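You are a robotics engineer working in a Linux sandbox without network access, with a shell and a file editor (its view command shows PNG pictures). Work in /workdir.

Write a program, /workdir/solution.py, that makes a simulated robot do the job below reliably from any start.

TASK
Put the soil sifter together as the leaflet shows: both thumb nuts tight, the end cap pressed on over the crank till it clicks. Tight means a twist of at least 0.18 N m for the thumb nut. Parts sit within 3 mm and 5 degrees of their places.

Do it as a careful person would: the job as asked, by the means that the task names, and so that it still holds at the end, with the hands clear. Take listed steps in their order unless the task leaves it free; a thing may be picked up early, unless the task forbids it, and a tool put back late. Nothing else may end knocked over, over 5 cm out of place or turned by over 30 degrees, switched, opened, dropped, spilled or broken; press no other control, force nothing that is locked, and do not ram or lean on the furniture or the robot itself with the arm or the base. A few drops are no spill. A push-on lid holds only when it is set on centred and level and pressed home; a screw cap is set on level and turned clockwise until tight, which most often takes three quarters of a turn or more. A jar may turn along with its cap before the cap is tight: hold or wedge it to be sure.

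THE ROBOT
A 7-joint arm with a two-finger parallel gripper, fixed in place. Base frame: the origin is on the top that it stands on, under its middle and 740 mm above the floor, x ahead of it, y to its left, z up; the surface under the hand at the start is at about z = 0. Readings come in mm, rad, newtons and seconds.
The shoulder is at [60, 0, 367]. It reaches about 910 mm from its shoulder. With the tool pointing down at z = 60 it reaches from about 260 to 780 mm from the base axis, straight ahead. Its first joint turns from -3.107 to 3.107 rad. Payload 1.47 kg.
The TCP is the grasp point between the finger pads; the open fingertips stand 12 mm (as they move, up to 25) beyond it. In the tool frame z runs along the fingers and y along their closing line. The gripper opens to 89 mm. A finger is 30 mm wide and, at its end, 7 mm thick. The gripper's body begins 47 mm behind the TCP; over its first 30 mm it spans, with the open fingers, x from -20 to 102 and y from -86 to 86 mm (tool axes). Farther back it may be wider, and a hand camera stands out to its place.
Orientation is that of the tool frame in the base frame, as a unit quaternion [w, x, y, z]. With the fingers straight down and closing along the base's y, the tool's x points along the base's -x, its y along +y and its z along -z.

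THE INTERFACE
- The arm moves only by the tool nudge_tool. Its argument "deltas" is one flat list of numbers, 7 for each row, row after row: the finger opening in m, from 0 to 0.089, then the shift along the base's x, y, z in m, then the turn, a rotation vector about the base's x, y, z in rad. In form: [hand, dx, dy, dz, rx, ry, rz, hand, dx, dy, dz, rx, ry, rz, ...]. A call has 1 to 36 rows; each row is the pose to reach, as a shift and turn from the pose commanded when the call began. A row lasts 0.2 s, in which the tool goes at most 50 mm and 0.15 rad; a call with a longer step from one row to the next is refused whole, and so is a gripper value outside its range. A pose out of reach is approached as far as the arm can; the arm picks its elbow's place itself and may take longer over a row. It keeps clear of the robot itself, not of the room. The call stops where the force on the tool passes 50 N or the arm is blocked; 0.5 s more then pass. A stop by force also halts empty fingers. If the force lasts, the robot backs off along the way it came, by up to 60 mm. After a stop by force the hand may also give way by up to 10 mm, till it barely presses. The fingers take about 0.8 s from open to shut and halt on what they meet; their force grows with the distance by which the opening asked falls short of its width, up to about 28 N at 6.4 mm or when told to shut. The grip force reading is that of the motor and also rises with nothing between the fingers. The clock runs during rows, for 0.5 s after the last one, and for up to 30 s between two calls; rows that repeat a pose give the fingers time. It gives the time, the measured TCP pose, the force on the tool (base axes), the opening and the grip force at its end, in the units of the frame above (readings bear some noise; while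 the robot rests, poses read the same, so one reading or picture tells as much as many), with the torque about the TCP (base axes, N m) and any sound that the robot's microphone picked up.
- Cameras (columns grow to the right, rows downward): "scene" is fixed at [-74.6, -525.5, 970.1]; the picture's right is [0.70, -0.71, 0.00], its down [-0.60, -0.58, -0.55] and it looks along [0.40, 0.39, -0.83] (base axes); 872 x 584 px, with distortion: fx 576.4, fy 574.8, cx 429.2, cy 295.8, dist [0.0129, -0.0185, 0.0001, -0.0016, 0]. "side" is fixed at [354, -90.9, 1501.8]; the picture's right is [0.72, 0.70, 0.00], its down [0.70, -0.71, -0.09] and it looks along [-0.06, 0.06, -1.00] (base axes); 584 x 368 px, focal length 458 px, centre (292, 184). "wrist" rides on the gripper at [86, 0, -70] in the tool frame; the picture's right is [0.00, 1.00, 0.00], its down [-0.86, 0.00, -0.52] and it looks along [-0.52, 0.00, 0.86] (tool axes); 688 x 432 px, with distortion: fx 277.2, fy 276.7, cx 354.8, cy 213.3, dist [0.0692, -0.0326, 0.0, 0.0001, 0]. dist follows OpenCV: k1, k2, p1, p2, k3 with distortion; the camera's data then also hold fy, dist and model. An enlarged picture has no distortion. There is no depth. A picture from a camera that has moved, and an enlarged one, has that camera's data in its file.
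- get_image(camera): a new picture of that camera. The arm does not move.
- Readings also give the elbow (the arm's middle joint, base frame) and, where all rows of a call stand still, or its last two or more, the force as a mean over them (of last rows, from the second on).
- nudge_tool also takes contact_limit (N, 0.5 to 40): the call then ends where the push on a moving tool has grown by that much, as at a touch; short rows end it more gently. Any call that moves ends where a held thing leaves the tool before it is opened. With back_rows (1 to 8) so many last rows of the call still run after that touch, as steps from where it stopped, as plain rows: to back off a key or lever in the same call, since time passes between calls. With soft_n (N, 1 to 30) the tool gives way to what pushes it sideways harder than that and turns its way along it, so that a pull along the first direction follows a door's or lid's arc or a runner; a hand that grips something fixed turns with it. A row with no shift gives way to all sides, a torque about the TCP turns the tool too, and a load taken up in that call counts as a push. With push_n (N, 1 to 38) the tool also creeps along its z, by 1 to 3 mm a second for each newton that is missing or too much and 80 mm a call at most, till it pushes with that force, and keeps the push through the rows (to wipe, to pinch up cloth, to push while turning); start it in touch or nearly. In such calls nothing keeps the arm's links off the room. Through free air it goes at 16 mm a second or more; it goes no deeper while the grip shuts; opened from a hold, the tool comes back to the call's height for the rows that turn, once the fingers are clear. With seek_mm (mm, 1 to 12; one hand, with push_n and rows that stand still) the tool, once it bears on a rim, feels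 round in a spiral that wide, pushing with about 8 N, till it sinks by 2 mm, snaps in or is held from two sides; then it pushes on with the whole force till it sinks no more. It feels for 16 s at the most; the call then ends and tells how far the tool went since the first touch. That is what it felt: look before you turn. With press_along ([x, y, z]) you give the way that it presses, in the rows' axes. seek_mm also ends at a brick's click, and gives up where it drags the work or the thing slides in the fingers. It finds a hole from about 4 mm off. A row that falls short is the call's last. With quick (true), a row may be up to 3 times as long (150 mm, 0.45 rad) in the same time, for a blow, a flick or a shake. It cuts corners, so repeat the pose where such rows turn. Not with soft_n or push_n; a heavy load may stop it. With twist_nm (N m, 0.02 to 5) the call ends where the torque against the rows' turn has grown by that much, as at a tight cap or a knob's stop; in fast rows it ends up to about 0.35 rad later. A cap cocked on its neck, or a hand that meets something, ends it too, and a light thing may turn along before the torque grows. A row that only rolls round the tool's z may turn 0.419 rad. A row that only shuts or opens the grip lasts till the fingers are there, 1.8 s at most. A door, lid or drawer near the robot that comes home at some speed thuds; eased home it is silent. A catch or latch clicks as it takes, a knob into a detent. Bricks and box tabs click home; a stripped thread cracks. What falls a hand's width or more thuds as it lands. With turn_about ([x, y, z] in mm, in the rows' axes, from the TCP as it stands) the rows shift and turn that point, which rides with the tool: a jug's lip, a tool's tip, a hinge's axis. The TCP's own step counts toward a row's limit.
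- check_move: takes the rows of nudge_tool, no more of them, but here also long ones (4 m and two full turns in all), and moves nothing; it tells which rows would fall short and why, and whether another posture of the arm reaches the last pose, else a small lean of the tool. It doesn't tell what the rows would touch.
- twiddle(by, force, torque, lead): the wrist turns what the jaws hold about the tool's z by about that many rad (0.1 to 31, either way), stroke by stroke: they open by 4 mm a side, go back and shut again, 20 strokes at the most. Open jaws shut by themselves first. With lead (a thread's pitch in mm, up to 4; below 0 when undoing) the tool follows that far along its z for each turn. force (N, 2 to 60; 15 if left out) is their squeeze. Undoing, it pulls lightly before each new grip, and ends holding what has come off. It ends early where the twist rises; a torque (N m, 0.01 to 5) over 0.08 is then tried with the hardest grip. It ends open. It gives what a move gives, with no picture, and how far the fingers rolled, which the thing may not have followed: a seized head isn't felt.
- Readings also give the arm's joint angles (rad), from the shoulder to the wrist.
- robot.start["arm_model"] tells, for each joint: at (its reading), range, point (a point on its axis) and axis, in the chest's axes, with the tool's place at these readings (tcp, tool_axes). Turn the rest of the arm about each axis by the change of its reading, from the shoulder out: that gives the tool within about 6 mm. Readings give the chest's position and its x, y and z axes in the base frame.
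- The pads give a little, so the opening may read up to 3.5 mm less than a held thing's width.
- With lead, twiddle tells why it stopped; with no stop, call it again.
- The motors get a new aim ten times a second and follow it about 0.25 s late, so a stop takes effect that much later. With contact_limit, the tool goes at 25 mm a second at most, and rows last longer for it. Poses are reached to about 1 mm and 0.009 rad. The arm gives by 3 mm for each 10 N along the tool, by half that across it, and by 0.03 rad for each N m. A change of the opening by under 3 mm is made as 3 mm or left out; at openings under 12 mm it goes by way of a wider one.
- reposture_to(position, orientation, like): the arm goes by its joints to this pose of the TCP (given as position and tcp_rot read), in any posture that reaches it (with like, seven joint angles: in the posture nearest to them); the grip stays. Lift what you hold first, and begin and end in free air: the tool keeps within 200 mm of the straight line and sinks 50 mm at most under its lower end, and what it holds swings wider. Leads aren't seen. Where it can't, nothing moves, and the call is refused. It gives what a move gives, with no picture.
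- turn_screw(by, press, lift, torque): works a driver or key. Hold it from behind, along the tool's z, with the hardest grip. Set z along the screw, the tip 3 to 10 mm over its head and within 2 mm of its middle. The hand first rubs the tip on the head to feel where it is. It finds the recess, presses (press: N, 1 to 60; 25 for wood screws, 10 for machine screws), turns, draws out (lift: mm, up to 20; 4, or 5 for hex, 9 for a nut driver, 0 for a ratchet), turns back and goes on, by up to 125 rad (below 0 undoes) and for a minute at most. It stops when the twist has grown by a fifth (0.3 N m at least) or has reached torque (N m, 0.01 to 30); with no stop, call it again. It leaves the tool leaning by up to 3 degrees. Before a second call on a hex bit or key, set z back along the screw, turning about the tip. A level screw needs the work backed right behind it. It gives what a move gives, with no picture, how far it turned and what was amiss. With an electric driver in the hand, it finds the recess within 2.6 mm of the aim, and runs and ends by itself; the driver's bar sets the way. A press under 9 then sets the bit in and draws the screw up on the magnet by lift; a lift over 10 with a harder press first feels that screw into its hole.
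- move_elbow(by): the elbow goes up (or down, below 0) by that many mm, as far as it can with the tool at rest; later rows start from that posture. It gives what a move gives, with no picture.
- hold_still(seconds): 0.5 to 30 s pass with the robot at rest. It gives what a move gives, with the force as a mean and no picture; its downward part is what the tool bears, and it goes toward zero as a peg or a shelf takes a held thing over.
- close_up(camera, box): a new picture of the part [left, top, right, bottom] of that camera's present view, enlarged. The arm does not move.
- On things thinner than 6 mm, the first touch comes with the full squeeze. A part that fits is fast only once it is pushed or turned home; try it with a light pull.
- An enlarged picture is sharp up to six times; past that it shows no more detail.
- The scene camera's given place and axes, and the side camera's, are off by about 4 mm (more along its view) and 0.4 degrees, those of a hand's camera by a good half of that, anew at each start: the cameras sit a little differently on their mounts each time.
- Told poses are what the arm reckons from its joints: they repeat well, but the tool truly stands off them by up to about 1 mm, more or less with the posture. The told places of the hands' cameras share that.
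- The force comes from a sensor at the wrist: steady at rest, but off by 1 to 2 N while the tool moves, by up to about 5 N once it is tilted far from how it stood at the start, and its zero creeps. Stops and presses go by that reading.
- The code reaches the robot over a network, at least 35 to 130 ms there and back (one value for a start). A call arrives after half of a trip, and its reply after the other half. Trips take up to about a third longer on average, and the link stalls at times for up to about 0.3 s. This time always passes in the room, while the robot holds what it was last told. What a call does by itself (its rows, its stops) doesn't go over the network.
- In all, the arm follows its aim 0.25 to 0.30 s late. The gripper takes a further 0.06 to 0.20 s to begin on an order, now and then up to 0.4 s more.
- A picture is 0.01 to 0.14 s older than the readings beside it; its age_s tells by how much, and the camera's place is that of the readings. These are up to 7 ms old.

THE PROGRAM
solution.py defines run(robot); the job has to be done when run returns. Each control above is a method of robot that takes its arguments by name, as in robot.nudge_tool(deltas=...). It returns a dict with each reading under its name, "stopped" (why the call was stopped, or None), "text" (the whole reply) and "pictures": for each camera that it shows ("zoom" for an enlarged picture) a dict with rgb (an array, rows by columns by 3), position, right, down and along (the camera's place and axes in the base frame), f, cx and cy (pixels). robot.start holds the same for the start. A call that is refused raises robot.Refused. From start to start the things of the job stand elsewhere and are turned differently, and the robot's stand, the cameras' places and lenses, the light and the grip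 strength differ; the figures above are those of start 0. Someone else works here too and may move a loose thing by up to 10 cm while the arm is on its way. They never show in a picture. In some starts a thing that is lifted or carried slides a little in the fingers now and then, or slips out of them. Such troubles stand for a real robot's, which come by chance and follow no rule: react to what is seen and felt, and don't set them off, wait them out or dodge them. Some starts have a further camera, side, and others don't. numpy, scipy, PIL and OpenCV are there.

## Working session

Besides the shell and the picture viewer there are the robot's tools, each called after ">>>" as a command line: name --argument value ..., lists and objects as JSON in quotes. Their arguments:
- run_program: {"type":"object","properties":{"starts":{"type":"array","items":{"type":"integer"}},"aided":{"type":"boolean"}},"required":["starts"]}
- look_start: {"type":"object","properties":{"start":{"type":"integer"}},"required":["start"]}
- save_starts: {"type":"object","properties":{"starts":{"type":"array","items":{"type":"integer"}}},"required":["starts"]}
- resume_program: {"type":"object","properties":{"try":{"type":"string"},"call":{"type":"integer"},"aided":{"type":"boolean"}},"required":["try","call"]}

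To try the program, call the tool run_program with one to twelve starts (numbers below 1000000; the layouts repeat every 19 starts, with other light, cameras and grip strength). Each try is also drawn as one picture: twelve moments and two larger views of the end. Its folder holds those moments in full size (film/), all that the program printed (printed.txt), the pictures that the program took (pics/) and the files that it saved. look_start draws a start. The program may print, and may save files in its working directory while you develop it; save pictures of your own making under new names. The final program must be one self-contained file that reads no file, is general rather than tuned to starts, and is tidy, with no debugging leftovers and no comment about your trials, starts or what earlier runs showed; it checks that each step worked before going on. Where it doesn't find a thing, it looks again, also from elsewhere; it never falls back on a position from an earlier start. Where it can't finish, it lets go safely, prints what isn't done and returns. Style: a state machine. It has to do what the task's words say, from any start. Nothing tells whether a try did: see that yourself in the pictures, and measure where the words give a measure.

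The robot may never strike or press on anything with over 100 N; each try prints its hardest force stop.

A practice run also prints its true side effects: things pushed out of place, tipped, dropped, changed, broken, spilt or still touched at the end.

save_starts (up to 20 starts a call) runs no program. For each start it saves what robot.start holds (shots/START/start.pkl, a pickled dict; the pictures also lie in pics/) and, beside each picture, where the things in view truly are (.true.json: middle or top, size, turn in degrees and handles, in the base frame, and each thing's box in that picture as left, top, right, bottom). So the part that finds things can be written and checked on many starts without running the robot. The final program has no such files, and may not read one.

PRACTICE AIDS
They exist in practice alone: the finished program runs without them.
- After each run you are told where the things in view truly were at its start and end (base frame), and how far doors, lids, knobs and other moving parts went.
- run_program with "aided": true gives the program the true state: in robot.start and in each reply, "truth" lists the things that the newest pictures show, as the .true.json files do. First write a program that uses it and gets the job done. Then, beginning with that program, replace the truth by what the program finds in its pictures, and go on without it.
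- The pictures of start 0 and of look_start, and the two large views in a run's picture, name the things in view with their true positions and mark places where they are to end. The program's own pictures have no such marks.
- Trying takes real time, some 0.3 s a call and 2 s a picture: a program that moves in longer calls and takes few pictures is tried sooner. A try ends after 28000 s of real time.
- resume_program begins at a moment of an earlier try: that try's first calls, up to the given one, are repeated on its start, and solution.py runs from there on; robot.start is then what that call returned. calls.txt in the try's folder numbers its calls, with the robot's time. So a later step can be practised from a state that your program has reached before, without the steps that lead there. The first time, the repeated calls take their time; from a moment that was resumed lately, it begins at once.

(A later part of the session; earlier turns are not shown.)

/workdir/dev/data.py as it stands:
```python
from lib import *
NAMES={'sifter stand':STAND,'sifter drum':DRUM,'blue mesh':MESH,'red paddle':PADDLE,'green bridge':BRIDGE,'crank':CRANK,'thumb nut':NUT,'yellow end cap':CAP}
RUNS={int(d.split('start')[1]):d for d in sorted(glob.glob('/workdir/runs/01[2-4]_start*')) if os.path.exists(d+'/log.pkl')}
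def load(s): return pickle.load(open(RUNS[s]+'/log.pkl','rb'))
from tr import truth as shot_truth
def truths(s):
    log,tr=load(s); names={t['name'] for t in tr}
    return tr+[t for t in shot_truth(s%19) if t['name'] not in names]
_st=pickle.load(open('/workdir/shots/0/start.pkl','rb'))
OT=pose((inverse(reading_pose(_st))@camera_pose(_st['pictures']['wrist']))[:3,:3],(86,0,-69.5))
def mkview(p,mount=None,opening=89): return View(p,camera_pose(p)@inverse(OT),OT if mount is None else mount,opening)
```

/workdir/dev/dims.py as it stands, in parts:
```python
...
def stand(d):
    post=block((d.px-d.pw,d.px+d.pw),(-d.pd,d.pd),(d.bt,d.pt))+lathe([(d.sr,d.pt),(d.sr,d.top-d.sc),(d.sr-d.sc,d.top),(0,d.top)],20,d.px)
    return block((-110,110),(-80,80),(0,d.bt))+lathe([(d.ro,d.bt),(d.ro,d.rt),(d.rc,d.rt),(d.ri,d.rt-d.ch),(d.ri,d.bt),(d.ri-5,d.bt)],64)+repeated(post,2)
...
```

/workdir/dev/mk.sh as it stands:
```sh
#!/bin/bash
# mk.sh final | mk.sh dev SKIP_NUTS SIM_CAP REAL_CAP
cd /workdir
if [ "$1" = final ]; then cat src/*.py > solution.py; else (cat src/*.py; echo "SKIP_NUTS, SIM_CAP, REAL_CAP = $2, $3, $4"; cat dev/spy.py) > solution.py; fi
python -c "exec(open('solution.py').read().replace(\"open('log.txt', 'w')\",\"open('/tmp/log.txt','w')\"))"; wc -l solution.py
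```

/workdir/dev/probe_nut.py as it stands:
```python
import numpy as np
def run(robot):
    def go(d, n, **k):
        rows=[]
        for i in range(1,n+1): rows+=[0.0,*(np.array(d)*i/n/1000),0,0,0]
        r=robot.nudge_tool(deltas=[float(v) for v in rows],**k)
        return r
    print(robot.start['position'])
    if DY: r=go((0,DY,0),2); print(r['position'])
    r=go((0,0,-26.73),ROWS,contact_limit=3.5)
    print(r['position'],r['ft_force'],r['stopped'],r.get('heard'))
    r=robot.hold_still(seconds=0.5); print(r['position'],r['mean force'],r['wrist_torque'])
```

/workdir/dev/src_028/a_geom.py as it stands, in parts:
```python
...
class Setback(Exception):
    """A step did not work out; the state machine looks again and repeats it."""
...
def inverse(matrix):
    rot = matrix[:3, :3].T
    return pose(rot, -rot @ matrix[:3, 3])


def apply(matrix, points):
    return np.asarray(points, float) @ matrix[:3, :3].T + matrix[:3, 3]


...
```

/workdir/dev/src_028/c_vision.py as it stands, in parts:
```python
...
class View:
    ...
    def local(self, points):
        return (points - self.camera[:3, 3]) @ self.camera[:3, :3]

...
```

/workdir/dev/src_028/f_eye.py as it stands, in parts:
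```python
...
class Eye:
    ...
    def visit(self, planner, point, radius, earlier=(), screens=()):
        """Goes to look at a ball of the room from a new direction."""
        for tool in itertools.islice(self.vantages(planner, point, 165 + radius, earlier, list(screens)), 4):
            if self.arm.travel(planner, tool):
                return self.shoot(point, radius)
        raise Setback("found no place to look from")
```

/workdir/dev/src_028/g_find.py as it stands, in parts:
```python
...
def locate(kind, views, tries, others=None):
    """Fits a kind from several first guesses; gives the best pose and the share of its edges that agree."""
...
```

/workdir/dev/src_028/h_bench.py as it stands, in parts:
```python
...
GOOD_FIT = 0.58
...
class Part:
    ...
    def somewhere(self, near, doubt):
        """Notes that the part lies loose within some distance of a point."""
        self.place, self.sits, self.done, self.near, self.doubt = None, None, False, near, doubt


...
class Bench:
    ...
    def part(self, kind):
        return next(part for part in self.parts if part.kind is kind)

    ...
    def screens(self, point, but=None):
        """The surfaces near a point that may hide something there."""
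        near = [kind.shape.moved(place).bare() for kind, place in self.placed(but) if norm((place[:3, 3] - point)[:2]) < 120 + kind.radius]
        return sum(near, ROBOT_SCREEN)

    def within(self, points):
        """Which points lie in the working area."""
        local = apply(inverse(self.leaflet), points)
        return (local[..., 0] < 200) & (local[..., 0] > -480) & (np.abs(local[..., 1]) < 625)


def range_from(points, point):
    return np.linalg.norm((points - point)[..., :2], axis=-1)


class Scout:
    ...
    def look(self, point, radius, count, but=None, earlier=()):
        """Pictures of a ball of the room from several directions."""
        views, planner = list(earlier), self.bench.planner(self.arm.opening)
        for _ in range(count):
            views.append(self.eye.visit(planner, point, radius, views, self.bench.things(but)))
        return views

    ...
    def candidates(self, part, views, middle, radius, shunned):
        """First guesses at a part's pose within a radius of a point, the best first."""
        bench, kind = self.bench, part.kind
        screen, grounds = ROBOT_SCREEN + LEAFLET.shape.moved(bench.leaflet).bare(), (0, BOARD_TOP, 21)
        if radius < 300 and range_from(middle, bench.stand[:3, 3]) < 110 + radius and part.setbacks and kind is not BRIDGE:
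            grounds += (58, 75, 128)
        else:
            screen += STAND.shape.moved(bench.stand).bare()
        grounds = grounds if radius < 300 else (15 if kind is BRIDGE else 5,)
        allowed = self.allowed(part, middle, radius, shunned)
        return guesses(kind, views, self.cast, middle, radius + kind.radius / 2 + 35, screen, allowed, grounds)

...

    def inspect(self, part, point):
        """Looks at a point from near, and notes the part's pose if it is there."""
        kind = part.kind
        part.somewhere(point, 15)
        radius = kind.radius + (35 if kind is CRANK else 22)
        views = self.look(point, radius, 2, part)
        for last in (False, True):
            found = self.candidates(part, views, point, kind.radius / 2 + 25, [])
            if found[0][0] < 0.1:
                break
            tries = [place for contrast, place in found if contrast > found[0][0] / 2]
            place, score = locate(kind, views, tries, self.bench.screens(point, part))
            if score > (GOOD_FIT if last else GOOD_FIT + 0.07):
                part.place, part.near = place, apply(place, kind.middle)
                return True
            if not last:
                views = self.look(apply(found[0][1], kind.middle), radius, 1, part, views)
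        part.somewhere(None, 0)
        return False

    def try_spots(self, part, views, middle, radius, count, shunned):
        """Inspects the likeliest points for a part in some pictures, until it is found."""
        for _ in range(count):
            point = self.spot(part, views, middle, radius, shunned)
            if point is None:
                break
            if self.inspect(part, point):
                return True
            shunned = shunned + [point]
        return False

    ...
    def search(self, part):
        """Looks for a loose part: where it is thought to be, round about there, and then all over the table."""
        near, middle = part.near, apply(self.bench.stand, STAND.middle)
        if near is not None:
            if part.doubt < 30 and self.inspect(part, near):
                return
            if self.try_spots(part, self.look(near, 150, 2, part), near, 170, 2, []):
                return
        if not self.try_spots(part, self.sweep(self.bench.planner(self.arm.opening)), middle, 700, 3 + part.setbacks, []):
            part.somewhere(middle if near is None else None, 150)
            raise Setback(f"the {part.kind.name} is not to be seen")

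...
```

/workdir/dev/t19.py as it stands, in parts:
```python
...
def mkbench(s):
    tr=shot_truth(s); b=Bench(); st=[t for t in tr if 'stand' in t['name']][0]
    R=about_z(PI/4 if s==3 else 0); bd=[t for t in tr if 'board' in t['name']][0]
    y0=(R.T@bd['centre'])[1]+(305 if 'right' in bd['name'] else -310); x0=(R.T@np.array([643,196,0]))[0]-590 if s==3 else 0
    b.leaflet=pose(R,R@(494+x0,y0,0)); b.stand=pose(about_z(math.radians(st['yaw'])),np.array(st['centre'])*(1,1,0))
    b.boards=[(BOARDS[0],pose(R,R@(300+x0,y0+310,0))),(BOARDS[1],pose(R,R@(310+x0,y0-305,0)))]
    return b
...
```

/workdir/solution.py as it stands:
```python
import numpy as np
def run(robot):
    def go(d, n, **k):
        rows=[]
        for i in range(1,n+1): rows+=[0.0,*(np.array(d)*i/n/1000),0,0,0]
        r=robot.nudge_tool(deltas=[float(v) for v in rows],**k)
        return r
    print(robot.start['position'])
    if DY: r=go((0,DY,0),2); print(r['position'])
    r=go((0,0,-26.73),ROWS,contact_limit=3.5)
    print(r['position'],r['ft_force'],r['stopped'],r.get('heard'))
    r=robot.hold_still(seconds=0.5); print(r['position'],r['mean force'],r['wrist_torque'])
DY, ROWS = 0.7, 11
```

```bash
cd /workdir && cp -r src dev/src_030 && grep -n "class Setback" -A4 src/*.py && python - <<'E'
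import re
p='src/h_bench.py'; s=open(p).read()
s=s.replace('''        local = apply(inverse(self.leaflet), points)
        return (local[..., 0] < 200) & (local[..., 0] > -480) & (np.abs(local[..., 1]) < 625)
''','''        local = apply(inverse(self.leaflet), points)
        ahead, aside = local[..., 0], np.abs(local[..., 1])
        return (ahead > -480) & (aside < 625) & (ahead < np.where(aside < 215, 5, 200)) & (range_from(local, (108, 555, 0)) > 135)
''')
old=s[s.index('    def inspect(self, part, point):'):s.index('    def try_spots(')]
new='''    def identify(self, part, point):
        """The pose of a part that lies near a point, from two or three near views; None if it is not there."""
        kind = part.kind
        radius = kind.radius + (35 if kind is CRANK else 22)
        views = self.look(point, radius, 2, part)
        for last in (False, True):
            found = self.candidates(part, views, point, kind.radius / 2 + 25, [])
            if found[0][0] < 0.1:
                break
            tries = [place for contrast, place in found if contrast > found[0][0] / 2]
            place, score = locate(kind, views, tries, self.bench.screens(point, part))
            if score > (GOOD_FIT if last else GOOD_FIT + 0.07):
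                return place
            if not last:
                views = self.look(apply(found[0][1], kind.middle), radius, 1, part, views)
        return None

    def inspect(self, part, point):
        """Looks at a point from near, and notes the part's pose if it is there."""
        part.somewhere(point, 15)
        place = None
        with contextlib.suppress(OutOfSight):
            place = self.identify(part, point)
        part.somewhere(None if place is None else apply(place, part.kind.middle), 15)
        part.place = place
        return place is not None

'''
s=s.replace(old,new)
s=s.replace('''            if self.try_spots(part, self.look(near, 150, 2, part), near, 170, 2, []):
                return
''','''            with contextlib.suppress(OutOfSight):
                if self.try_spots(part, self.look(near, 150, 2, part), near, 170, 2, []):
                    return
''')
s=s.replace('''        if radius < 300 and range_from(middle, bench.stand[:3, 3]) < 110 + radius and part.setbacks and kind is not BRIDGE:
            grounds += (58, 75, 128)
''','''        if radius < 300 and range_from(middle, bench.stand[:3, 3]) < 110 + radius and part.setbacks > (2 if kind is BRIDGE else 0):
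            grounds += (58, 75, 110, 128)
''')
open(p,'w').write(s)
p='src/f_eye.py'; s=open(p).read()
s=s.replace('raise Setback("found no place to look from")','raise OutOfSight("found no place to look from")')
open(p,'w').write(s)
E
sed -n 1,40p src/a_geom.py; cat src/g_find.py
```

```text
src/a_geom.py:20:class Setback(Exception):
src/a_geom.py-21-    """A step did not work out; the state machine looks again and repeats it."""
src/a_geom.py-22-
src/a_geom.py-23-
src/a_geom.py-24-# ---------------------------------------------------------------- geometry
"""Assembles the soil sifter: drum, mesh, paddle, bridge, two thumb nuts, crank and end cap.

Parts are found by their colour, and their poses are fitted to the edges in the hand camera's
pictures. A part that lies tipped or far away is first stood up on a free spot. Lengths are in mm,
angles in rad, and poses are 4 x 4 matrices in the base frame.
"""
import functools
import itertools
import math

import cv2
import numpy as np
from scipy.spatial import ConvexHull
from scipy.spatial.transform import Rotation

PI = math.pi
X, Y, Z = np.eye(3)


class Setback(Exception):
    """A step did not work out; the state machine looks again and repeats it."""


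# ---------------------------------------------------------------- geometry

def pose(rot=None, at=(0, 0, 0)):
    matrix = np.eye(4)
    if rot is not None:
        matrix[:3, :3] = rot
    matrix[:3, 3] = at
    return matrix


def shift(x=0.0, y=0.0, z=0.0):
    return pose(at=(x, y, z))


def inverse(matrix):
    rot = matrix[:3, :3].T
    return pose(rot, -rot @ matrix[:3, 3])


# ---------------------------------------------------------------- finding things

def tints(rgb, blur):
    """Per pixel: the logarithms of red to green, of blue to green, and of the brightness."""
    logs = np.log(cv2.GaussianBlur(rgb.astype(np.float32), (0, 0), blur) + 6)
    return np.stack([logs[..., 0] - logs[..., 1], logs[..., 2] - logs[..., 1], logs.mean(-1)], -1)


def colour_cast(views):
    """The tint of grey things in this light."""
    samples = np.concatenate([tints(view.rgb, 1.0)[::4, ::4].reshape(-1, 3) for view in views])
    samples, cast = samples[samples[:, 2] > np.percentile(samples[:, 2], 35), :2], np.zeros(2)
    for radius in (0.3, 0.2, 0.12, 0.08):
        cast = np.median(samples[np.linalg.norm(samples - cast, axis=1) < radius], 0)
    return np.r_[cast, 0].astype(np.float32)


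def ramp(value, zero, one):
    return np.clip((value - zero) / (one - zero), 0, 1)


def grown(mask, cells):
    return cv2.dilate(mask, cv2.getStructuringElement(cv2.MORPH_ELLIPSE, (2 * round(cells) + 1,) * 2))


def likeness(colour, tint, cell):
    """How much each cell of a chart looks like a colour, from 0 to 1."""
    red, blue, light = np.moveaxis(tint, -1, 0)
    if colour == "green":
        return ramp(red, -0.05, -0.12) * ramp(blue, 0.15, 0.05)
    if colour == "blue":
        return ramp(blue, 0.12, 0.3)
    if colour == "red":
        return ramp(red + 0.45 * blue, 0.25, 0.45)
    if colour == "yellow":
        return ramp(blue + red, -0.25, -0.45) * ramp(red, 0.0, 0.1)
    if colour == "wood":
        return ramp(red, 0.05, 0.11) * ramp(blue, -0.08, -0.17) * ramp(blue, -0.6, -0.45)
    if colour == "brown":
        near_red = grown(likeness("red", tint, cell), 5 / cell)
        return ramp(red + 0.45 * blue, 0.07, 0.115) * ramp(red, 0.17, 0.23) * ramp(blue, -0.1, -0.2) * (1 - near_red)
    grey = ramp(np.hypot(red, 0.7 * blue), 0.18, 0.09)
    if colour == "steel":
        slope = np.hypot(*np.gradient(light)) / cell
        return grey * slope / (slope + 0.02)
    square = np.ones((round(50 / cell),) * 2, np.uint8)
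    return grey * ramp(cv2.morphologyEx(light, cv2.MORPH_CLOSE, square) - light, 0.15, 0.5)


class Chart:
    """What some views show of a colour, laid onto a square of a level plane."""

    def __init__(self, views, cast, colour, middle, half, screen):
        self.cell = float(np.clip(half / 150, 1.0, 2.5))
        ticks = np.arange(-half, half, self.cell)
        self.points = middle + ticks[:, None, None] * Y + ticks[None, :, None] * X
        self.sum, self.count = np.zeros((2, len(ticks), len(ticks)), np.float32)
        for view in views:
            pixels = view.project(self.points).astype(np.float32)
            free = (~view.silhouette(view.hand + screen)).astype(np.float32)
            seen = cv2.remap(free, pixels, None, cv2.INTER_NEAREST) * (view.local(self.points)[..., 2] > 20)
            if seen.any():
                tint = tints(view.rgb, max(0.6, 0.4 * self.cell / view.grain(self.points[seen > 0].mean(0)))) - cast
                tint = cv2.remap(tint, pixels, None, cv2.INTER_LINEAR, borderMode=cv2.BORDER_REPLICATE)
                self.sum += seen * likeness(colour, tint, self.cell)
                self.count += seen

    def contrast(self, mark):
        """For each cell: how much more of the colour lies under a mark set there than round it."""
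        half = int((np.abs(mark.faces[..., :2]).max() + 14) / self.cell)
        inside = np.zeros((2 * half + 1,) * 2, np.uint8)
        for corners in ((mark.faces[..., :2] / self.cell + half) * 8).astype(np.int32):
            cv2.fillConvexPoly(inside, corners, 1, cv2.LINE_8, 3)

        def mean(mask):
            weights = mask.astype(np.float32) / mask.sum()
            total, count = (cv2.filter2D(a, -1, weights, borderType=cv2.BORDER_CONSTANT) for a in (self.sum, self.count))
            return total / (count + 0.3)

        return mean(inside) - mean(grown(inside, 12 / self.cell) - grown(inside, 4 / self.cell))


def attitudes(kind, up):
    """The distinct ways in which a kind may be turned while the given direction of it points up."""
    span = 2 * PI / (kind.folds or 24) if abs(up[2]) > 0.999 else 2 * PI
    step = PI / 18 if kind.radius > 100 else PI / 12 if kind.radius > 30 else PI / 6
    return [pose(about_z(angle) @ swing(up, Z)) for angle in np.arange(0, span - 1e-6, step)]


def guesses(kind, views, cast, middle, half, screen, allowed, grounds):
    """For each attitude of a kind: how much its colour stands out at best, and its pose there."""
    found = []
    spot = (kind.mark.faces.min((0, 1)) + kind.mark.faces.max((0, 1))) / 2
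    for up in kind.rests:
        height = spot @ up - (kind.corners @ up).min()
        charts = [Chart(views, cast, kind.colour, np.r_[middle[:2], ground + height], half, screen) for ground in grounds]
        open_cells = allowed(charts[0].points)
        for turned in attitudes(kind, up):
            turned = turned @ shift(*-spot)
            contrast = np.where(open_cells, [chart.contrast(kind.mark.moved(turned)) for chart in charts], -1)
            level, *cell = np.unravel_index(contrast.argmax(), contrast.shape)
            found.append((float(contrast.max()), shift(*charts[level].points[tuple(cell)]) @ turned))
    return sorted(found, key=lambda guess: -guess[0])


def locate(kind, views, tries, others=None):
    """Fits a kind from several first guesses; gives the best pose and the share of its edges that agree."""
    def best(places, reaches, most, count):
        fits = [fit(kind.shape, place, views, reaches, (12, 12, 12, 0.25, 0.25, 0.5), others, most) for place in places]
        return sorted(fits, key=lambda result: -result[1])[:count]

    reach = min(9.0, 3 + kind.radius / 8)
    rough = [place for place, _ in best(tries, (reach, reach / 2), 120, 8)]
    if kind.folds > 3:
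        rough += [place @ spin(PI / kind.folds) for place in rough]
    place, score = best(rough, (reach / 2, 2, 1.2), 350, 1)[0]
    for _ in range(3):
        shaken = [shift(*(sign * reach / 2 * axis)) @ place for axis in (X, Y, Z) for sign in (-1, 1)]
        shaken += [place @ spin(sign * 2 / kind.radius) for sign in (-1, 1)]
        other, better = best(shaken, (reach / 2, 2, 1.2), 350, 1)[0]
        if better < score + 0.02:
            break
        place, score = other, better
    return place, score
```

```bash
cd /workdir && python - <<'E'
p='src/a_geom.py'; s=open(p).read()
s=s.replace("import functools\n","import contextlib\nimport functools\n")
s=s.replace('''repeats it."""

''','''repeats it."""


class OutOfSight(Setback):
    """The hand camera cannot be brought to look at a point."""

''',1)
open(p,'w').write(s)
E
cat src/e_parts.py; sed -n 1,50p dev/t19.py; ls shots | tr '\n' ' '
```

```text
# ---------------------------------------------------------------- the sifter's parts

STUD = 94.2
BOARD_TOP = 9.0
BLADE = np.array([(15.6, 0.0), (33.4, 3.1), (49.8, 11.9), (62.3, 26.1)])
AROUND = np.arange(24) * PI / 12


class Site:
    """Where the pads may take a part: its width, the heights of the faces, and the headings of the tool's x."""

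    def __init__(self, width, heights, headings=AROUND, x=0.0):
        self.width, self.heights, self.headings, self.x = width, heights, np.asarray(headings), x


class Kind:
    """A part as the leaflet shows it, with its origin at the bottom of its axis.

    mark is the piece that shows its colour, folds its symmetry (0 if round), rests the directions that
    may point up when it lies about, and wobble the lean from which it rights itself when let go. The
    first site is the one to hold it by when it is put in.
    """

    def __init__(self, name, colour, shape, solids, folds, mark=None, rests=(Z,), sites=(), wobble=0.0):
        self.name, self.colour, self.shape, self.solids, self.folds = name, colour, shape, solids, folds
        self.mark, self.rests, self.sites, self.wobble = mark or shape, [unit(up) for up in rests], sites, wobble
        points = np.concatenate([shape.edges[:, 0] + share * (shape.edges[:, 1] - shape.edges[:, 0])
                                 for share in np.linspace(0, 1, 12)])
        self.corners = points[ConvexHull(points).vertices]
        self.middle = (points.min(0) + points.max(0)) / 2
        self.radius = float(np.linalg.norm(self.corners - self.middle, axis=1).max())
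        cells = np.unique(np.round(points / max(5.0, self.radius / 6)), axis=0, return_index=True)[1]
        self.balls = np.c_[points[cells], np.zeros(len(cells))]


def stand_kind():
    post = (block((STUD - 8.2, STUD + 8.6), (-11.5, 11.5), (7.4, 117))
            + lathe([(3.9, 117), (3.9, 135), (2.9, 136), (0, 136)], 20, STUD))
    shape = (block((-110, 110), (-80, 80), (0, 7.4)) + repeated(post, 2)
             + lathe([(79, 7.4), (79, 66.3), (75.5, 66.3), (75.5, 7.4), (70, 7.4)], 64))
    solids = [box((-110, 110), (-80, 80), (0, 8)), tube(75, 79, (0, 68))]
    for x in (-STUD, STUD):
        solids += [box((x - 8.5, x + 8.5), (-12, 12), (0, 118)), tube(0, 4, (118, 136), x)]
    return Kind("stand", "green", shape, solids, 2, block((-110, 110), (-80, 80), (0, 30)))


def drum_kind():
    shape = (lathe([(67.2, 13), (67.2, 0), (72, 0), (72, 10), (79, 10), (79, 13), (75.1, 13), (75.1, 52), (72.5, 52),
                    (72.5, 13), (67.2, 13), (67.2, 12)], 64)
             + repeated(block((-3.75, 3.75), (11, 68), (7, 12.4)), 3)
             + lathe([(0, 7.3), (12.1, 7.3), (12.1, 13), (6, 13), (6, 45.5), (4.5, 47), (0, 47)]))
    solids = [tube(72, 75.5, (0, 52)), tube(0, 79, (7, 13)), tube(0, 6, (13, 47))]
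    return Kind("drum", "steel", shape, solids, 3, lathe([(76.5, 52), (71.5, 52)], 64), sites=[Site(12, (17, 44))])


def mesh_kind():
    shape = (lathe([(64.9, 0), (71, 0), (71, 4.5), (64.9, 4.5), (64.9, 0)], 64)
             + lathe([(12.1, 2), (12.1, 20), (6.3, 20), (6.3, 5)]))
    solids = [tube(0, 71, (0, 4)), tube(0, 12, (0, 20))]
    return Kind("mesh", "blue", shape, solids, 0, sites=[Site(24, (7, 20))])


def paddle_kind():
    blade = sum((slab(a, b, 3, 0, 17.7) for a, b in zip(BLADE, BLADE[1:])), Shape())
    shape = (repeated(blade, 2) + block((-4.55, 4.55), (-4.55, 4.55), (59, 76))
             + lathe([(6.55, 21), (6.55, 14.4), (8, 12.9), (12.5, 12.9), (12.5, 37), (6.55, 37), (6.55, 57.8), (5.3, 59), (0, 59)])
             + lathe([(3.1, 76), (3.1, 85.5), (2.6, 86), (0, 86)], 20))
    solids = [tube(0, 12.5, (13, 37)), tube(0, 6.5, (37, 59)), box((-4.5, 4.5), (-4.5, 4.5), (59, 86))]
    for (a, b), side in itertools.product(zip(np.vstack([(10, 0), BLADE]), BLADE), (0, PI)):
        solids.append(Box((norm(b - a), 3, 17.7), spin(side) @ pose(about_z(heading(b - a)), (*(a + b) / 2, 8.85))))
    sites = [Site(9, (60.5, 76), AROUND[::6]), Site(13, (39, 58), AROUND + 0.13), Site(25, (20, 37), AROUND + 0.13)]
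    mark = repeated(blade, 2) + lathe([(0, 13), (12.5, 13), (12.5, 37), (0, 37)])
    return Kind("paddle", "red", shape, solids, 2, mark, (Z, direction(1.967)), sites)


def bridge_kind():
    bend = circle(6, 16)
    corners = [bend[np.arange(4 * i, 4 * i + 5) % 16] + np.multiply(signs, (104, 8))
               for i, signs in enumerate([(1, 1), (-1, 1), (-1, -1), (1, -1)])]
    shape = prism(np.vstack(corners), 0, 10)
    for x, radius in ((0, 6.95), (STUD, 4.4), (-STUD, 4.4)):
        shape = shape + mouth(circle(radius) + (x, 0), 10, 1)
    return Kind("bridge", "green", shape, [box((-110, 110), (-14, 14), (0, 10))], 2,
                sites=[Site(28, (-2, 10), (0, PI))])


def crank_kind():
    hole = oblong((-4.8, 4.8), (-4.8, 4.8))
    knob = lathe([(0, 14.6), (6.8, 14.6), (10.5, 19.5), (10.5, 43.6), (7, 47.9), (0, 47.9)], 32, 57.2)
    shape = (block((-10.7, 10.7), (-10.7, 10.7), (0, 17)) + mouth(hole, 17, 1) + mouth(hole, 0, -1)
             + block((10.7, 65.8), (-6.6, 6.6), (8.1, 14.5)) + knob)
    solids = [box((-11, 11), (-11, 11), (0, 17)), box((11, 66), (-6.3, 6.3), (7.7, 15.4)), tube(0, 10.5, (15, 48), 57.2)]
    sites = [Site(22, (2.5, 17), (PI, 0)), Site(21, (20, 44), x=57.2)]
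    return Kind("crank", "brown", shape, solids, 1, knob, ((-0.14, 0, 1), Y, -Y, (0.55, 0, -1)), sites, 0.16)


def nut_kind():
    angles = np.radians([30 * rib + offset for rib in range(12) for offset in (-10, -5, 5, 10)])
    rays = np.c_[np.cos(angles), np.sin(angles)]
    ribs = rays * np.tile([13.6, 14.6, 14.6, 13.6], 12)[:, None]
    shape = loft([at_height(outline, z) for outline, z in [
        (4.3 * rays, 3), (4.3 * rays, 0.6), (4.8 * rays, 0), (8 * rays, 0), (8 * rays, 4), (ribs, 4), (ribs, 16),
        (4.15 * rays, 16), (4.15 * rays, 13)]])
    solids = [tube(0, 14.5, (4, 16)), tube(0, 8, (0, 4))]
    rests = (Z, (0.5, 0, 1), (1, 0, 0.9), X, (0.5, 0, -1), -Z)
    return Kind("thumb nut", "black", shape, solids, 12, None, rests, [Site(29, (3, 16))], 0.36)


def cap_kind():
    shape = lathe([(3.9, 8), (3.9, 0.9), (5, 0), (10, 0), (10, 13), (7, 16), (0, 16)])
    rests = (Z, (0.6, 0, 1), X, (0.6, 0, -1), -Z)
    return Kind("end cap", "yellow", shape, [tube(0, 10, (0, 16))], 0, None, rests, [Site(20, (3, 13))], 0.36)


def board_kind(fitted):
    """A parts board; one of the two is fitted with a peg, a block and two bars for the bridge."""
    solids = [box((-160, 160), (-150, 150), (0, BOARD_TOP))]
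    if fitted:
        solids += [tube(0, 6, (0, 38), 86, 66), box((70, 100), (-106, -84), (0, 18))]
        solids += [box((-146, -96), (y - 6, y + 6), (0, 21)) for y in (-60, 60)]
    return Kind("board", "wood", block((-160, 160), (-150, 150), (0, BOARD_TOP)), solids, 4)


def leaflet_kind():
    """The leaflet on its easel, with the origin at the middle of its foot and x pointing behind it."""
    lean = pose(about_y(0.52))
    face = block((0, 2), (-210, 210), (2, 304)).moved(lean)
    solids = [box((-2, 120), (-214, 214), (-20, 310)).moved(lean), box((0, 200), (-214, 214), (0, 10))]
    return Kind("leaflet", "white", face, solids, 1)


BOARDS, LEAFLET = (board_kind(False), board_kind(True)), leaflet_kind()
STAND, DRUM, MESH, PADDLE = stand_kind(), drum_kind(), mesh_kind(), paddle_kind()
BRIDGE, NUT, CRANK, CAP = bridge_kind(), nut_kind(), crank_kind(), cap_kind()
from data import *
def mkbench(s):
    tr=shot_truth(s); b=Bench(); st=[t for t in tr if 'stand' in t['name']][0]
    R=about_z(PI/4 if s==3 else 0); bd=[t for t in tr if 'board' in t['name']][0]
    y0=(R.T@bd['centre'])[1]+(305 if 'right' in bd['name'] else -310); x0=(R.T@np.array([643,196,0]))[0]-590 if s==3 else 0
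    b.leaflet=pose(R,R@(494+x0,y0,0)); b.stand=pose(about_z(math.radians(st['yaw'])),np.array(st['centre'])*(1,1,0))
    b.boards=[(BOARDS[0],pose(R,R@(300+x0,y0+310,0))),(BOARDS[1],pose(R,R@(310+x0,y0-305,0)))]
    return b
def lie(kind,up,yaw,xy,ground):
    P=pose(about_z(yaw)@swing(unit(up),Z))@shift(*-kind.middle); low=apply(P,kind.corners)[:,2].min()
    return shift(xy[0],xy[1],ground-low)@P
def trial(b,kind,P,tag):
    for p in b.parts: p.place=p.sits=None
    part=[p for p in b.parts if p.kind is kind][0]
    for p in b.parts:
        if p is part: break
        p.sits=p.seat
    part.place=P; t0=time.time(); h=Holds(b,part); g=next(h.grasps(),None); t1=time.time()
    if g is None: print(tag,'NO GRASP',f'{t1-t0:.1f}s'); return
    g,slide=g; T=P@g.tool; txt=f'{tag}: {t1-t0:.1f}s direct {g.direct} w {g.width} open {g.opening} lean {math.degrees(angle_between(T[:3,2],-Z)):.0f} camz {T[2,0]:.2f} slide {slide}'
    if not g.direct:
        c,up=h.landing(g.tool[None],g.width); e=next(h.touchdowns(g,T),None)
        if e is None: print(txt,'NO SPOT'); return
        D=h.touchdown(g,*e); Q=D@inverse(g.tool)
        txt+=f' | land cost {c[0]:.1f} part tilt {math.degrees(tilt(Q)):.0f} lean {math.degrees(angle_between(D[:3,2],-Z)):.0f} camz {D[2,0]:.2f} drop {apply(Q,kind.corners)[:,2].min()-9:.1f} at {e[0][:2]} {time.time()-t1:.1f}s'
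    print(txt,flush=True)
if __name__=='__main__':
    b=mkbench(0)
    for yaw in (0.3,2.5):
        trial(b,PADDLE,lie(PADDLE,PADDLE.rests[1],yaw,(406,-353),9),'paddle lying')
        trial(b,NUT,lie(NUT,X,yaw,(282,-505),0),'nut side')
        trial(b,NUT,lie(NUT,-Z,yaw,(382,-505),0),'nut upside')
        trial(b,NUT,lie(NUT,(0.8,0,1),yaw,(382,-505),0),'nut leaning')
        trial(b,CAP,lie(CAP,X,yaw,(458,-496),0),'cap side')
        trial(b,CAP,lie(CAP,-Z,yaw,(492,-499),0),'cap upside')
        trial(b,CRANK,lie(CRANK,Y,yaw,(499,-511),0),'crank side')
        trial(b,CRANK,lie(CRANK,CRANK.rests[0],yaw,(330,-292),9),'crank up')
        trial(b,DRUM,lie(DRUM,Z,yaw,(210,174),9),'drum under plate')
    b=mkbench(3)
    trial(b,CRANK,lie(CRANK,CRANK.rests[0],math.radians(-151),(847,-243),0),'crank far')
    trial(b,NUT,lie(NUT,(0.8,0,1),1,(763,-71),0),'nut far')
    trial(b,CAP,lie(CAP,Z,1,(707,-205),9),'cap far')
    b=mkbench(11)
    for yaw in (0.3,2.5,-1.5):
        trial(b,PADDLE,lie(PADDLE,PADDLE.rests[1],yaw,(301,-686),0),'paddle far lying')
        trial(b,CRANK,lie(CRANK,Y,yaw,(489,-622),0),'crank far side')
0 1 10 11 12 13 14 15 16 17 18 19 2 3 4 5 57 6 7 8 9 
```

```bash
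cd /workdir && dev/mk.sh final && cd dev && cat > t31.py <<'E'
from t19 import *
for s in range(19):
    b=mkbench(s); tr=shot_truth(s); out=[]
    for t in tr:
        if 'board' in t['name'] or 'leaflet' in t['name']: continue
        c=np.array(t['centre'],float); l=apply(inverse(b.leaflet),c)
        if not b.within(c) or l[0]>-30: out.append((t['name'],bool(b.within(c)),l.round()))
    print(s,out)
E
python t31.py
```

```text
2149 solution.py
0 []
1 [('crank', True, array([   5., -391.,   16.]))]
2 []
3 [('thumb nut', True, array([  -8., -265.,   12.]))]
4 [('thumb nut', True, array([  -7., -263.,   13.])), ('thumb nut', True, array([  -4., -308.,   10.]))]
5 []
6 []
7 []
8 [('thumb nut', True, array([  -5., -342.,   12.]))]
9 []
10 [('thumb nut', True, array([  -6., -297.,   12.]))]
11 [('crank', True, array([  -5., -411.,   16.]))]
12 [('yellow end cap', True, array([  -2., -425.,    8.]))]
13 []
14 [('potted snake plant', False, array([108., 549., 289.]))]
15 [('blue mesh', True, array([-24., 349.,  19.])), ('red paddle', True, array([ -23., -325.,   13.]))]
16 []
17 [('thumb nut', True, array([ -19., -257.,   17.]))]
18 [('thumb nut', True, array([ -24., -268.,   17.]))]
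```

```bash
cd /workdir && (cat dev/probe_nut.py; echo "DY, ROWS = 2.0, 11") > solution.py; sed -n 225,234p runs/028_start78/calls.txt | cut -c1-260
```

```text
225 391.2 s close_up
226 393.5 s nudge_tool
227 394.7 s hold_still
228 394.8 s close_up
229 396.2 s nudge_tool
230 397.2 s nudge_tool
231 400.2 s nudge_tool
232 402.7 s nudge_tool
233 404.0 s nudge_tool
234 406.1 s nudge_tool
```

>>> resume_program --try "028_start78" --call 230

```text
start 78: the program ran to its end; ended at 402 s after 3 calls; force stops 0; side effects: cs nut0 is still touched; picture: runs/031_start78/film.png
truly, at the start (base frame, mm): sifter stand middle [289.0, 89.0, 68.0], turned 81.0 degrees; sifter drum middle [218.0, 341.0, 35.0], turned -91.0 degrees; blue mesh middle [400.0, 413.0, 19.0], turned -97.0 degrees; red paddle middle [289.0, -136.0, 52.0], turned -180.0 degrees; green bridge middle [189.0, -238.0, 26.0], turned -92.0 degrees; crank middle [370.0, -382.0, 30.0], turned 138.0 degrees; thumb nut middle [332.0, -253.0, 17.0], turned -33.0 degrees; thumb nut middle [383.0, -203.0, 17.0], turned 10.0 degrees; yellow end cap middle [447.0, -239.0, 17.0], turned 102.0 degrees; sifter leaflet middle [590.0, 80.0, 133.0], turned -90.0 degrees; left sifter parts board middle [291.0, 401.0, 5.0], turned -91.0 degrees; potted snake plant middle [603.0, 635.0, 289.0], turned 90.0 degrees
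truly, at the end (base frame, mm): sifter stand middle [288.0, 89.0, 68.0], turned 81.0 degrees; sifter drum middle [287.0, 89.0, 84.0], turned -100.0 degrees; blue mesh middle [287.0, 89.0, 81.0], turned -51.0 degrees; red paddle middle [287.0, 89.0, 121.0], turned -100.0 degrees; green bridge middle [287.0, 89.0, 123.0], turned 81.0 degrees; crank middle [370.0, -382.0, 30.0], turned 138.0 degrees; thumb nut middle [272.0, -4.0, 144.0], turned -173.0 degrees; thumb nut middle [383.0, -203.0, 17.0], turned 10.0 degrees; yellow end cap middle [447.0, -239.0, 17.0], turned 102.0 degrees; right sifter parts board middle [309.0, -242.0, 19.0], turned -92.0 degrees; sifter leaflet middle [590.0, 80.0, 133.0], turned -90.0 degrees; left sifter parts board middle [291.0, 401.0, 5.0], turned -91.0 degrees
[272.7, -4.7, 184.6]
[273.1, -3.5, 184.7]
[273.0, -3.5, 160.9] [0.0, 0.4, 0.3] stopped in row 11: the force on the tool changed by as much as was asked; the commanded pose now lies on the row's line, as far along as the tool got None
[273.0, -3.5, 160.9] [-0.14, 0.08, 0.16] [-0.08, -0.04, 0.0]
```

```bash
cd /workdir && (cat dev/probe_nut.py; echo "DY, ROWS = 3.2, 11") > solution.py
```

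```text
(no output)
```

>>> resume_program --try "028_start78" --call 230

```text
start 78: the program ran to its end; ended at 402 s after 3 calls; force stops 0; side effects: cs nut0 is still touched; picture: runs/032_start78/film.png
truly, at the start (base frame, mm): sifter stand middle [289.0, 89.0, 68.0], turned 81.0 degrees; sifter drum middle [218.0, 341.0, 35.0], turned -91.0 degrees; blue mesh middle [400.0, 413.0, 19.0], turned -97.0 degrees; red paddle middle [289.0, -136.0, 52.0], turned -180.0 degrees; green bridge middle [189.0, -238.0, 26.0], turned -92.0 degrees; crank middle [370.0, -382.0, 30.0], turned 138.0 degrees; thumb nut middle [332.0, -253.0, 17.0], turned -33.0 degrees; thumb nut middle [383.0, -203.0, 17.0], turned 10.0 degrees; yellow end cap middle [447.0, -239.0, 17.0], turned 102.0 degrees; sifter leaflet middle [590.0, 80.0, 133.0], turned -90.0 degrees; left sifter parts board middle [291.0, 401.0, 5.0], turned -91.0 degrees; potted snake plant middle [603.0, 635.0, 289.0], turned 90.0 degrees
truly, at the end (base frame, mm): sifter stand middle [288.0, 90.0, 68.0], turned 81.0 degrees; sifter drum middle [287.0, 90.0, 84.0], turned -100.0 degrees; blue mesh middle [287.0, 90.0, 81.0], turned -51.0 degrees; red paddle middle [288.0, 90.0, 121.0], turned -100.0 degrees; green bridge middle [288.0, 90.0, 123.0], turned 80.0 degrees; crank middle [370.0, -382.0, 30.0], turned 138.0 degrees; thumb nut middle [273.0, -3.0, 144.0], turned -174.0 degrees; thumb nut middle [383.0, -203.0, 17.0], turned 10.0 degrees; yellow end cap middle [447.0, -239.0, 17.0], turned 102.0 degrees; right sifter parts board middle [309.0, -242.0, 19.0], turned -92.0 degrees; sifter leaflet middle [590.0, 80.0, 133.0], turned -90.0 degrees; left sifter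 parts board middle [291.0, 401.0, 5.0], turned -91.0 degrees
[272.7, -4.7, 184.6]
[273.3, -1.6, 184.7]
[272.8, -3.3, 161.3] [0.6, -4.2, -1.3] stopped in row 11: the force on the tool changed by as much as was asked; the commanded pose now lies on the row's line, as far along as the tool got None
[272.8, -3.3, 161.3] [0.5, -3.98, -1.41] [0.0, -0.03, -0.02]
```

```bash
cd /workdir && (cat dev/probe_nut.py; echo "DY, ROWS = -2.6, 11") > solution.py; grep -n -i "force" runs/029_start105/printed.txt | head; grep -n -i "stopped in\|50 N\|passed" runs/029_start105/log.txt | head
```

```text
46:[ 228.1 #118]      nudge [ 0.    0.   -7.48] [0. 0. 0.] pos [307.2, -213.8, 106.2] F [0.3, -0.2, -2.3] Tz 0.02 open 11.6 stopped in row 3: the force on the tool  
63:[ 273.0 #147]      nudge [  0.     0.   -83.92] [0. 0. 0.] pos [308.5, -211.5, 101.8] F [-0.2, -0.4, 1.4] Tz 0.03 open 23.2 stopped in row 34: the force on the tool 
80:[ 326.6 #179]      nudge [  0.    0.  -78.1] [0. 0. 0.] pos [307.9, -213.0, 162.4] F [-0.2, 0.0, 1.2] Tz 0.02 open 8.9 stopped in row 32: the force on the tool 
98:[ 375.8 #214]      nudge [  0.     0.   -28.05] [0. 0. 0.] pos [307.6, -212.6, 140.2] F [-0.5, -0.7, 0.9] Tz -0.04 open 28.1 stopped in row 12: the force on the tool 
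125:[ 476.6 #279]      nudge [  0.     0.   -26.73] [0. 0. 0.] pos [308.7, -307.9, 163.2] F [0.1, -0.4, 0.2] Tz 0.01 open 28.4 stopped in row 11: the force on the tool passed its limit at 50 N (the readings are from after the  
175:[ 626.4 #388]      nudge [ 0.  0. 30.] [0. 0. 0.] pos [310.4, -306.8, 161.8] F [0.0, 0.5, 1.2] Tz 0.03 open 28.1 stopped in row 3: the force on the tool  
187:[ 681.8 #419]      nudge [ 0.  0. 30.] [0. 0. 0.] pos [308.3, -307.5, 161.0] F [-2.8, 0.9, 1.3] Tz 0.0 open 28.1 stopped in row 3: the force on the tool  
199:[ 735.4 #450]      nudge [ 0.  0. 30.] [0. 0. 0.] pos [308.1, -307.0, 161.8] F [0.4, -1.0, 0.3] Tz 0.0 open 28.1 stopped in row 3: the force on the tool  
211:[ 789.2 #481]      nudge [ 0.  0. 30.] [0. 0. 0.] pos [307.8, -307.2, 161.0] F [-0.9, -0.3, 0.8] Tz -0.01 open 28.1 stopped in row 3: the force on the tool  
223:[ 843.1 #512]      nudge [ 0.  0. 30.] [0. 0. 0.] pos [306.7, -306.9, 162.3] F [0.0, -1.3, 0.2] Tz 0.0 open 28.1 stopped in row 3: the force on the tool  
```

>>> resume_program --try "028_start78" --call 230

```text
start 78: the program ran to its end; ended at 402 s after 3 calls; force stops 0; side effects: cs nut0 is still touched; picture: runs/033_start78/film.png
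truly, at the start (base frame, mm): sifter stand middle [289.0, 89.0, 68.0], turned 81.0 degrees; sifter drum middle [218.0, 341.0, 35.0], turned -91.0 degrees; blue mesh middle [400.0, 413.0, 19.0], turned -97.0 degrees; red paddle middle [289.0, -136.0, 52.0], turned -180.0 degrees; green bridge middle [189.0, -238.0, 26.0], turned -92.0 degrees; crank middle [370.0, -382.0, 30.0], turned 138.0 degrees; thumb nut middle [332.0, -253.0, 17.0], turned -33.0 degrees; thumb nut middle [383.0, -203.0, 17.0], turned 10.0 degrees; yellow end cap middle [447.0, -239.0, 17.0], turned 102.0 degrees; sifter leaflet middle [590.0, 80.0, 133.0], turned -90.0 degrees; left sifter parts board middle [291.0, 401.0, 5.0], turned -91.0 degrees; potted snake plant middle [603.0, 635.0, 289.0], turned 90.0 degrees
truly, at the end (base frame, mm): sifter stand middle [289.0, 89.0, 68.0], turned 81.0 degrees; sifter drum middle [288.0, 90.0, 84.0], turned -100.0 degrees; blue mesh middle [288.0, 90.0, 81.0], turned -50.0 degrees; red paddle middle [288.0, 90.0, 121.0], turned -99.0 degrees; green bridge middle [289.0, 90.0, 123.0], turned 81.0 degrees; crank middle [370.0, -382.0, 30.0], turned 138.0 degrees; thumb nut middle [273.0, -7.0, 144.0], turned -174.0 degrees; thumb nut middle [383.0, -203.0, 17.0], turned 10.0 degrees; yellow end cap middle [447.0, -239.0, 17.0], turned 102.0 degrees; right sifter parts board middle [309.0, -242.0, 19.0], turned -92.0 degrees; sifter leaflet middle [590.0, 80.0, 133.0], turned -90.0 degrees; left sifter parts board middle [291.0, 401.0, 5.0], turned -91.0 degrees
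[272.7, -4.7, 184.6]
[273.0, -7.4, 184.7]
[272.4, -7.4, 161.8] [-0.1, 0.4, 0.3] stopped in row 11: the force on the tool changed by as much as was asked; the commanded pose now lies on the row's line, as far along as the tool got None
[272.5, -7.4, 161.8] [-0.18, 0.18, -0.02] [-0.01, 0.0, 0.0]
```

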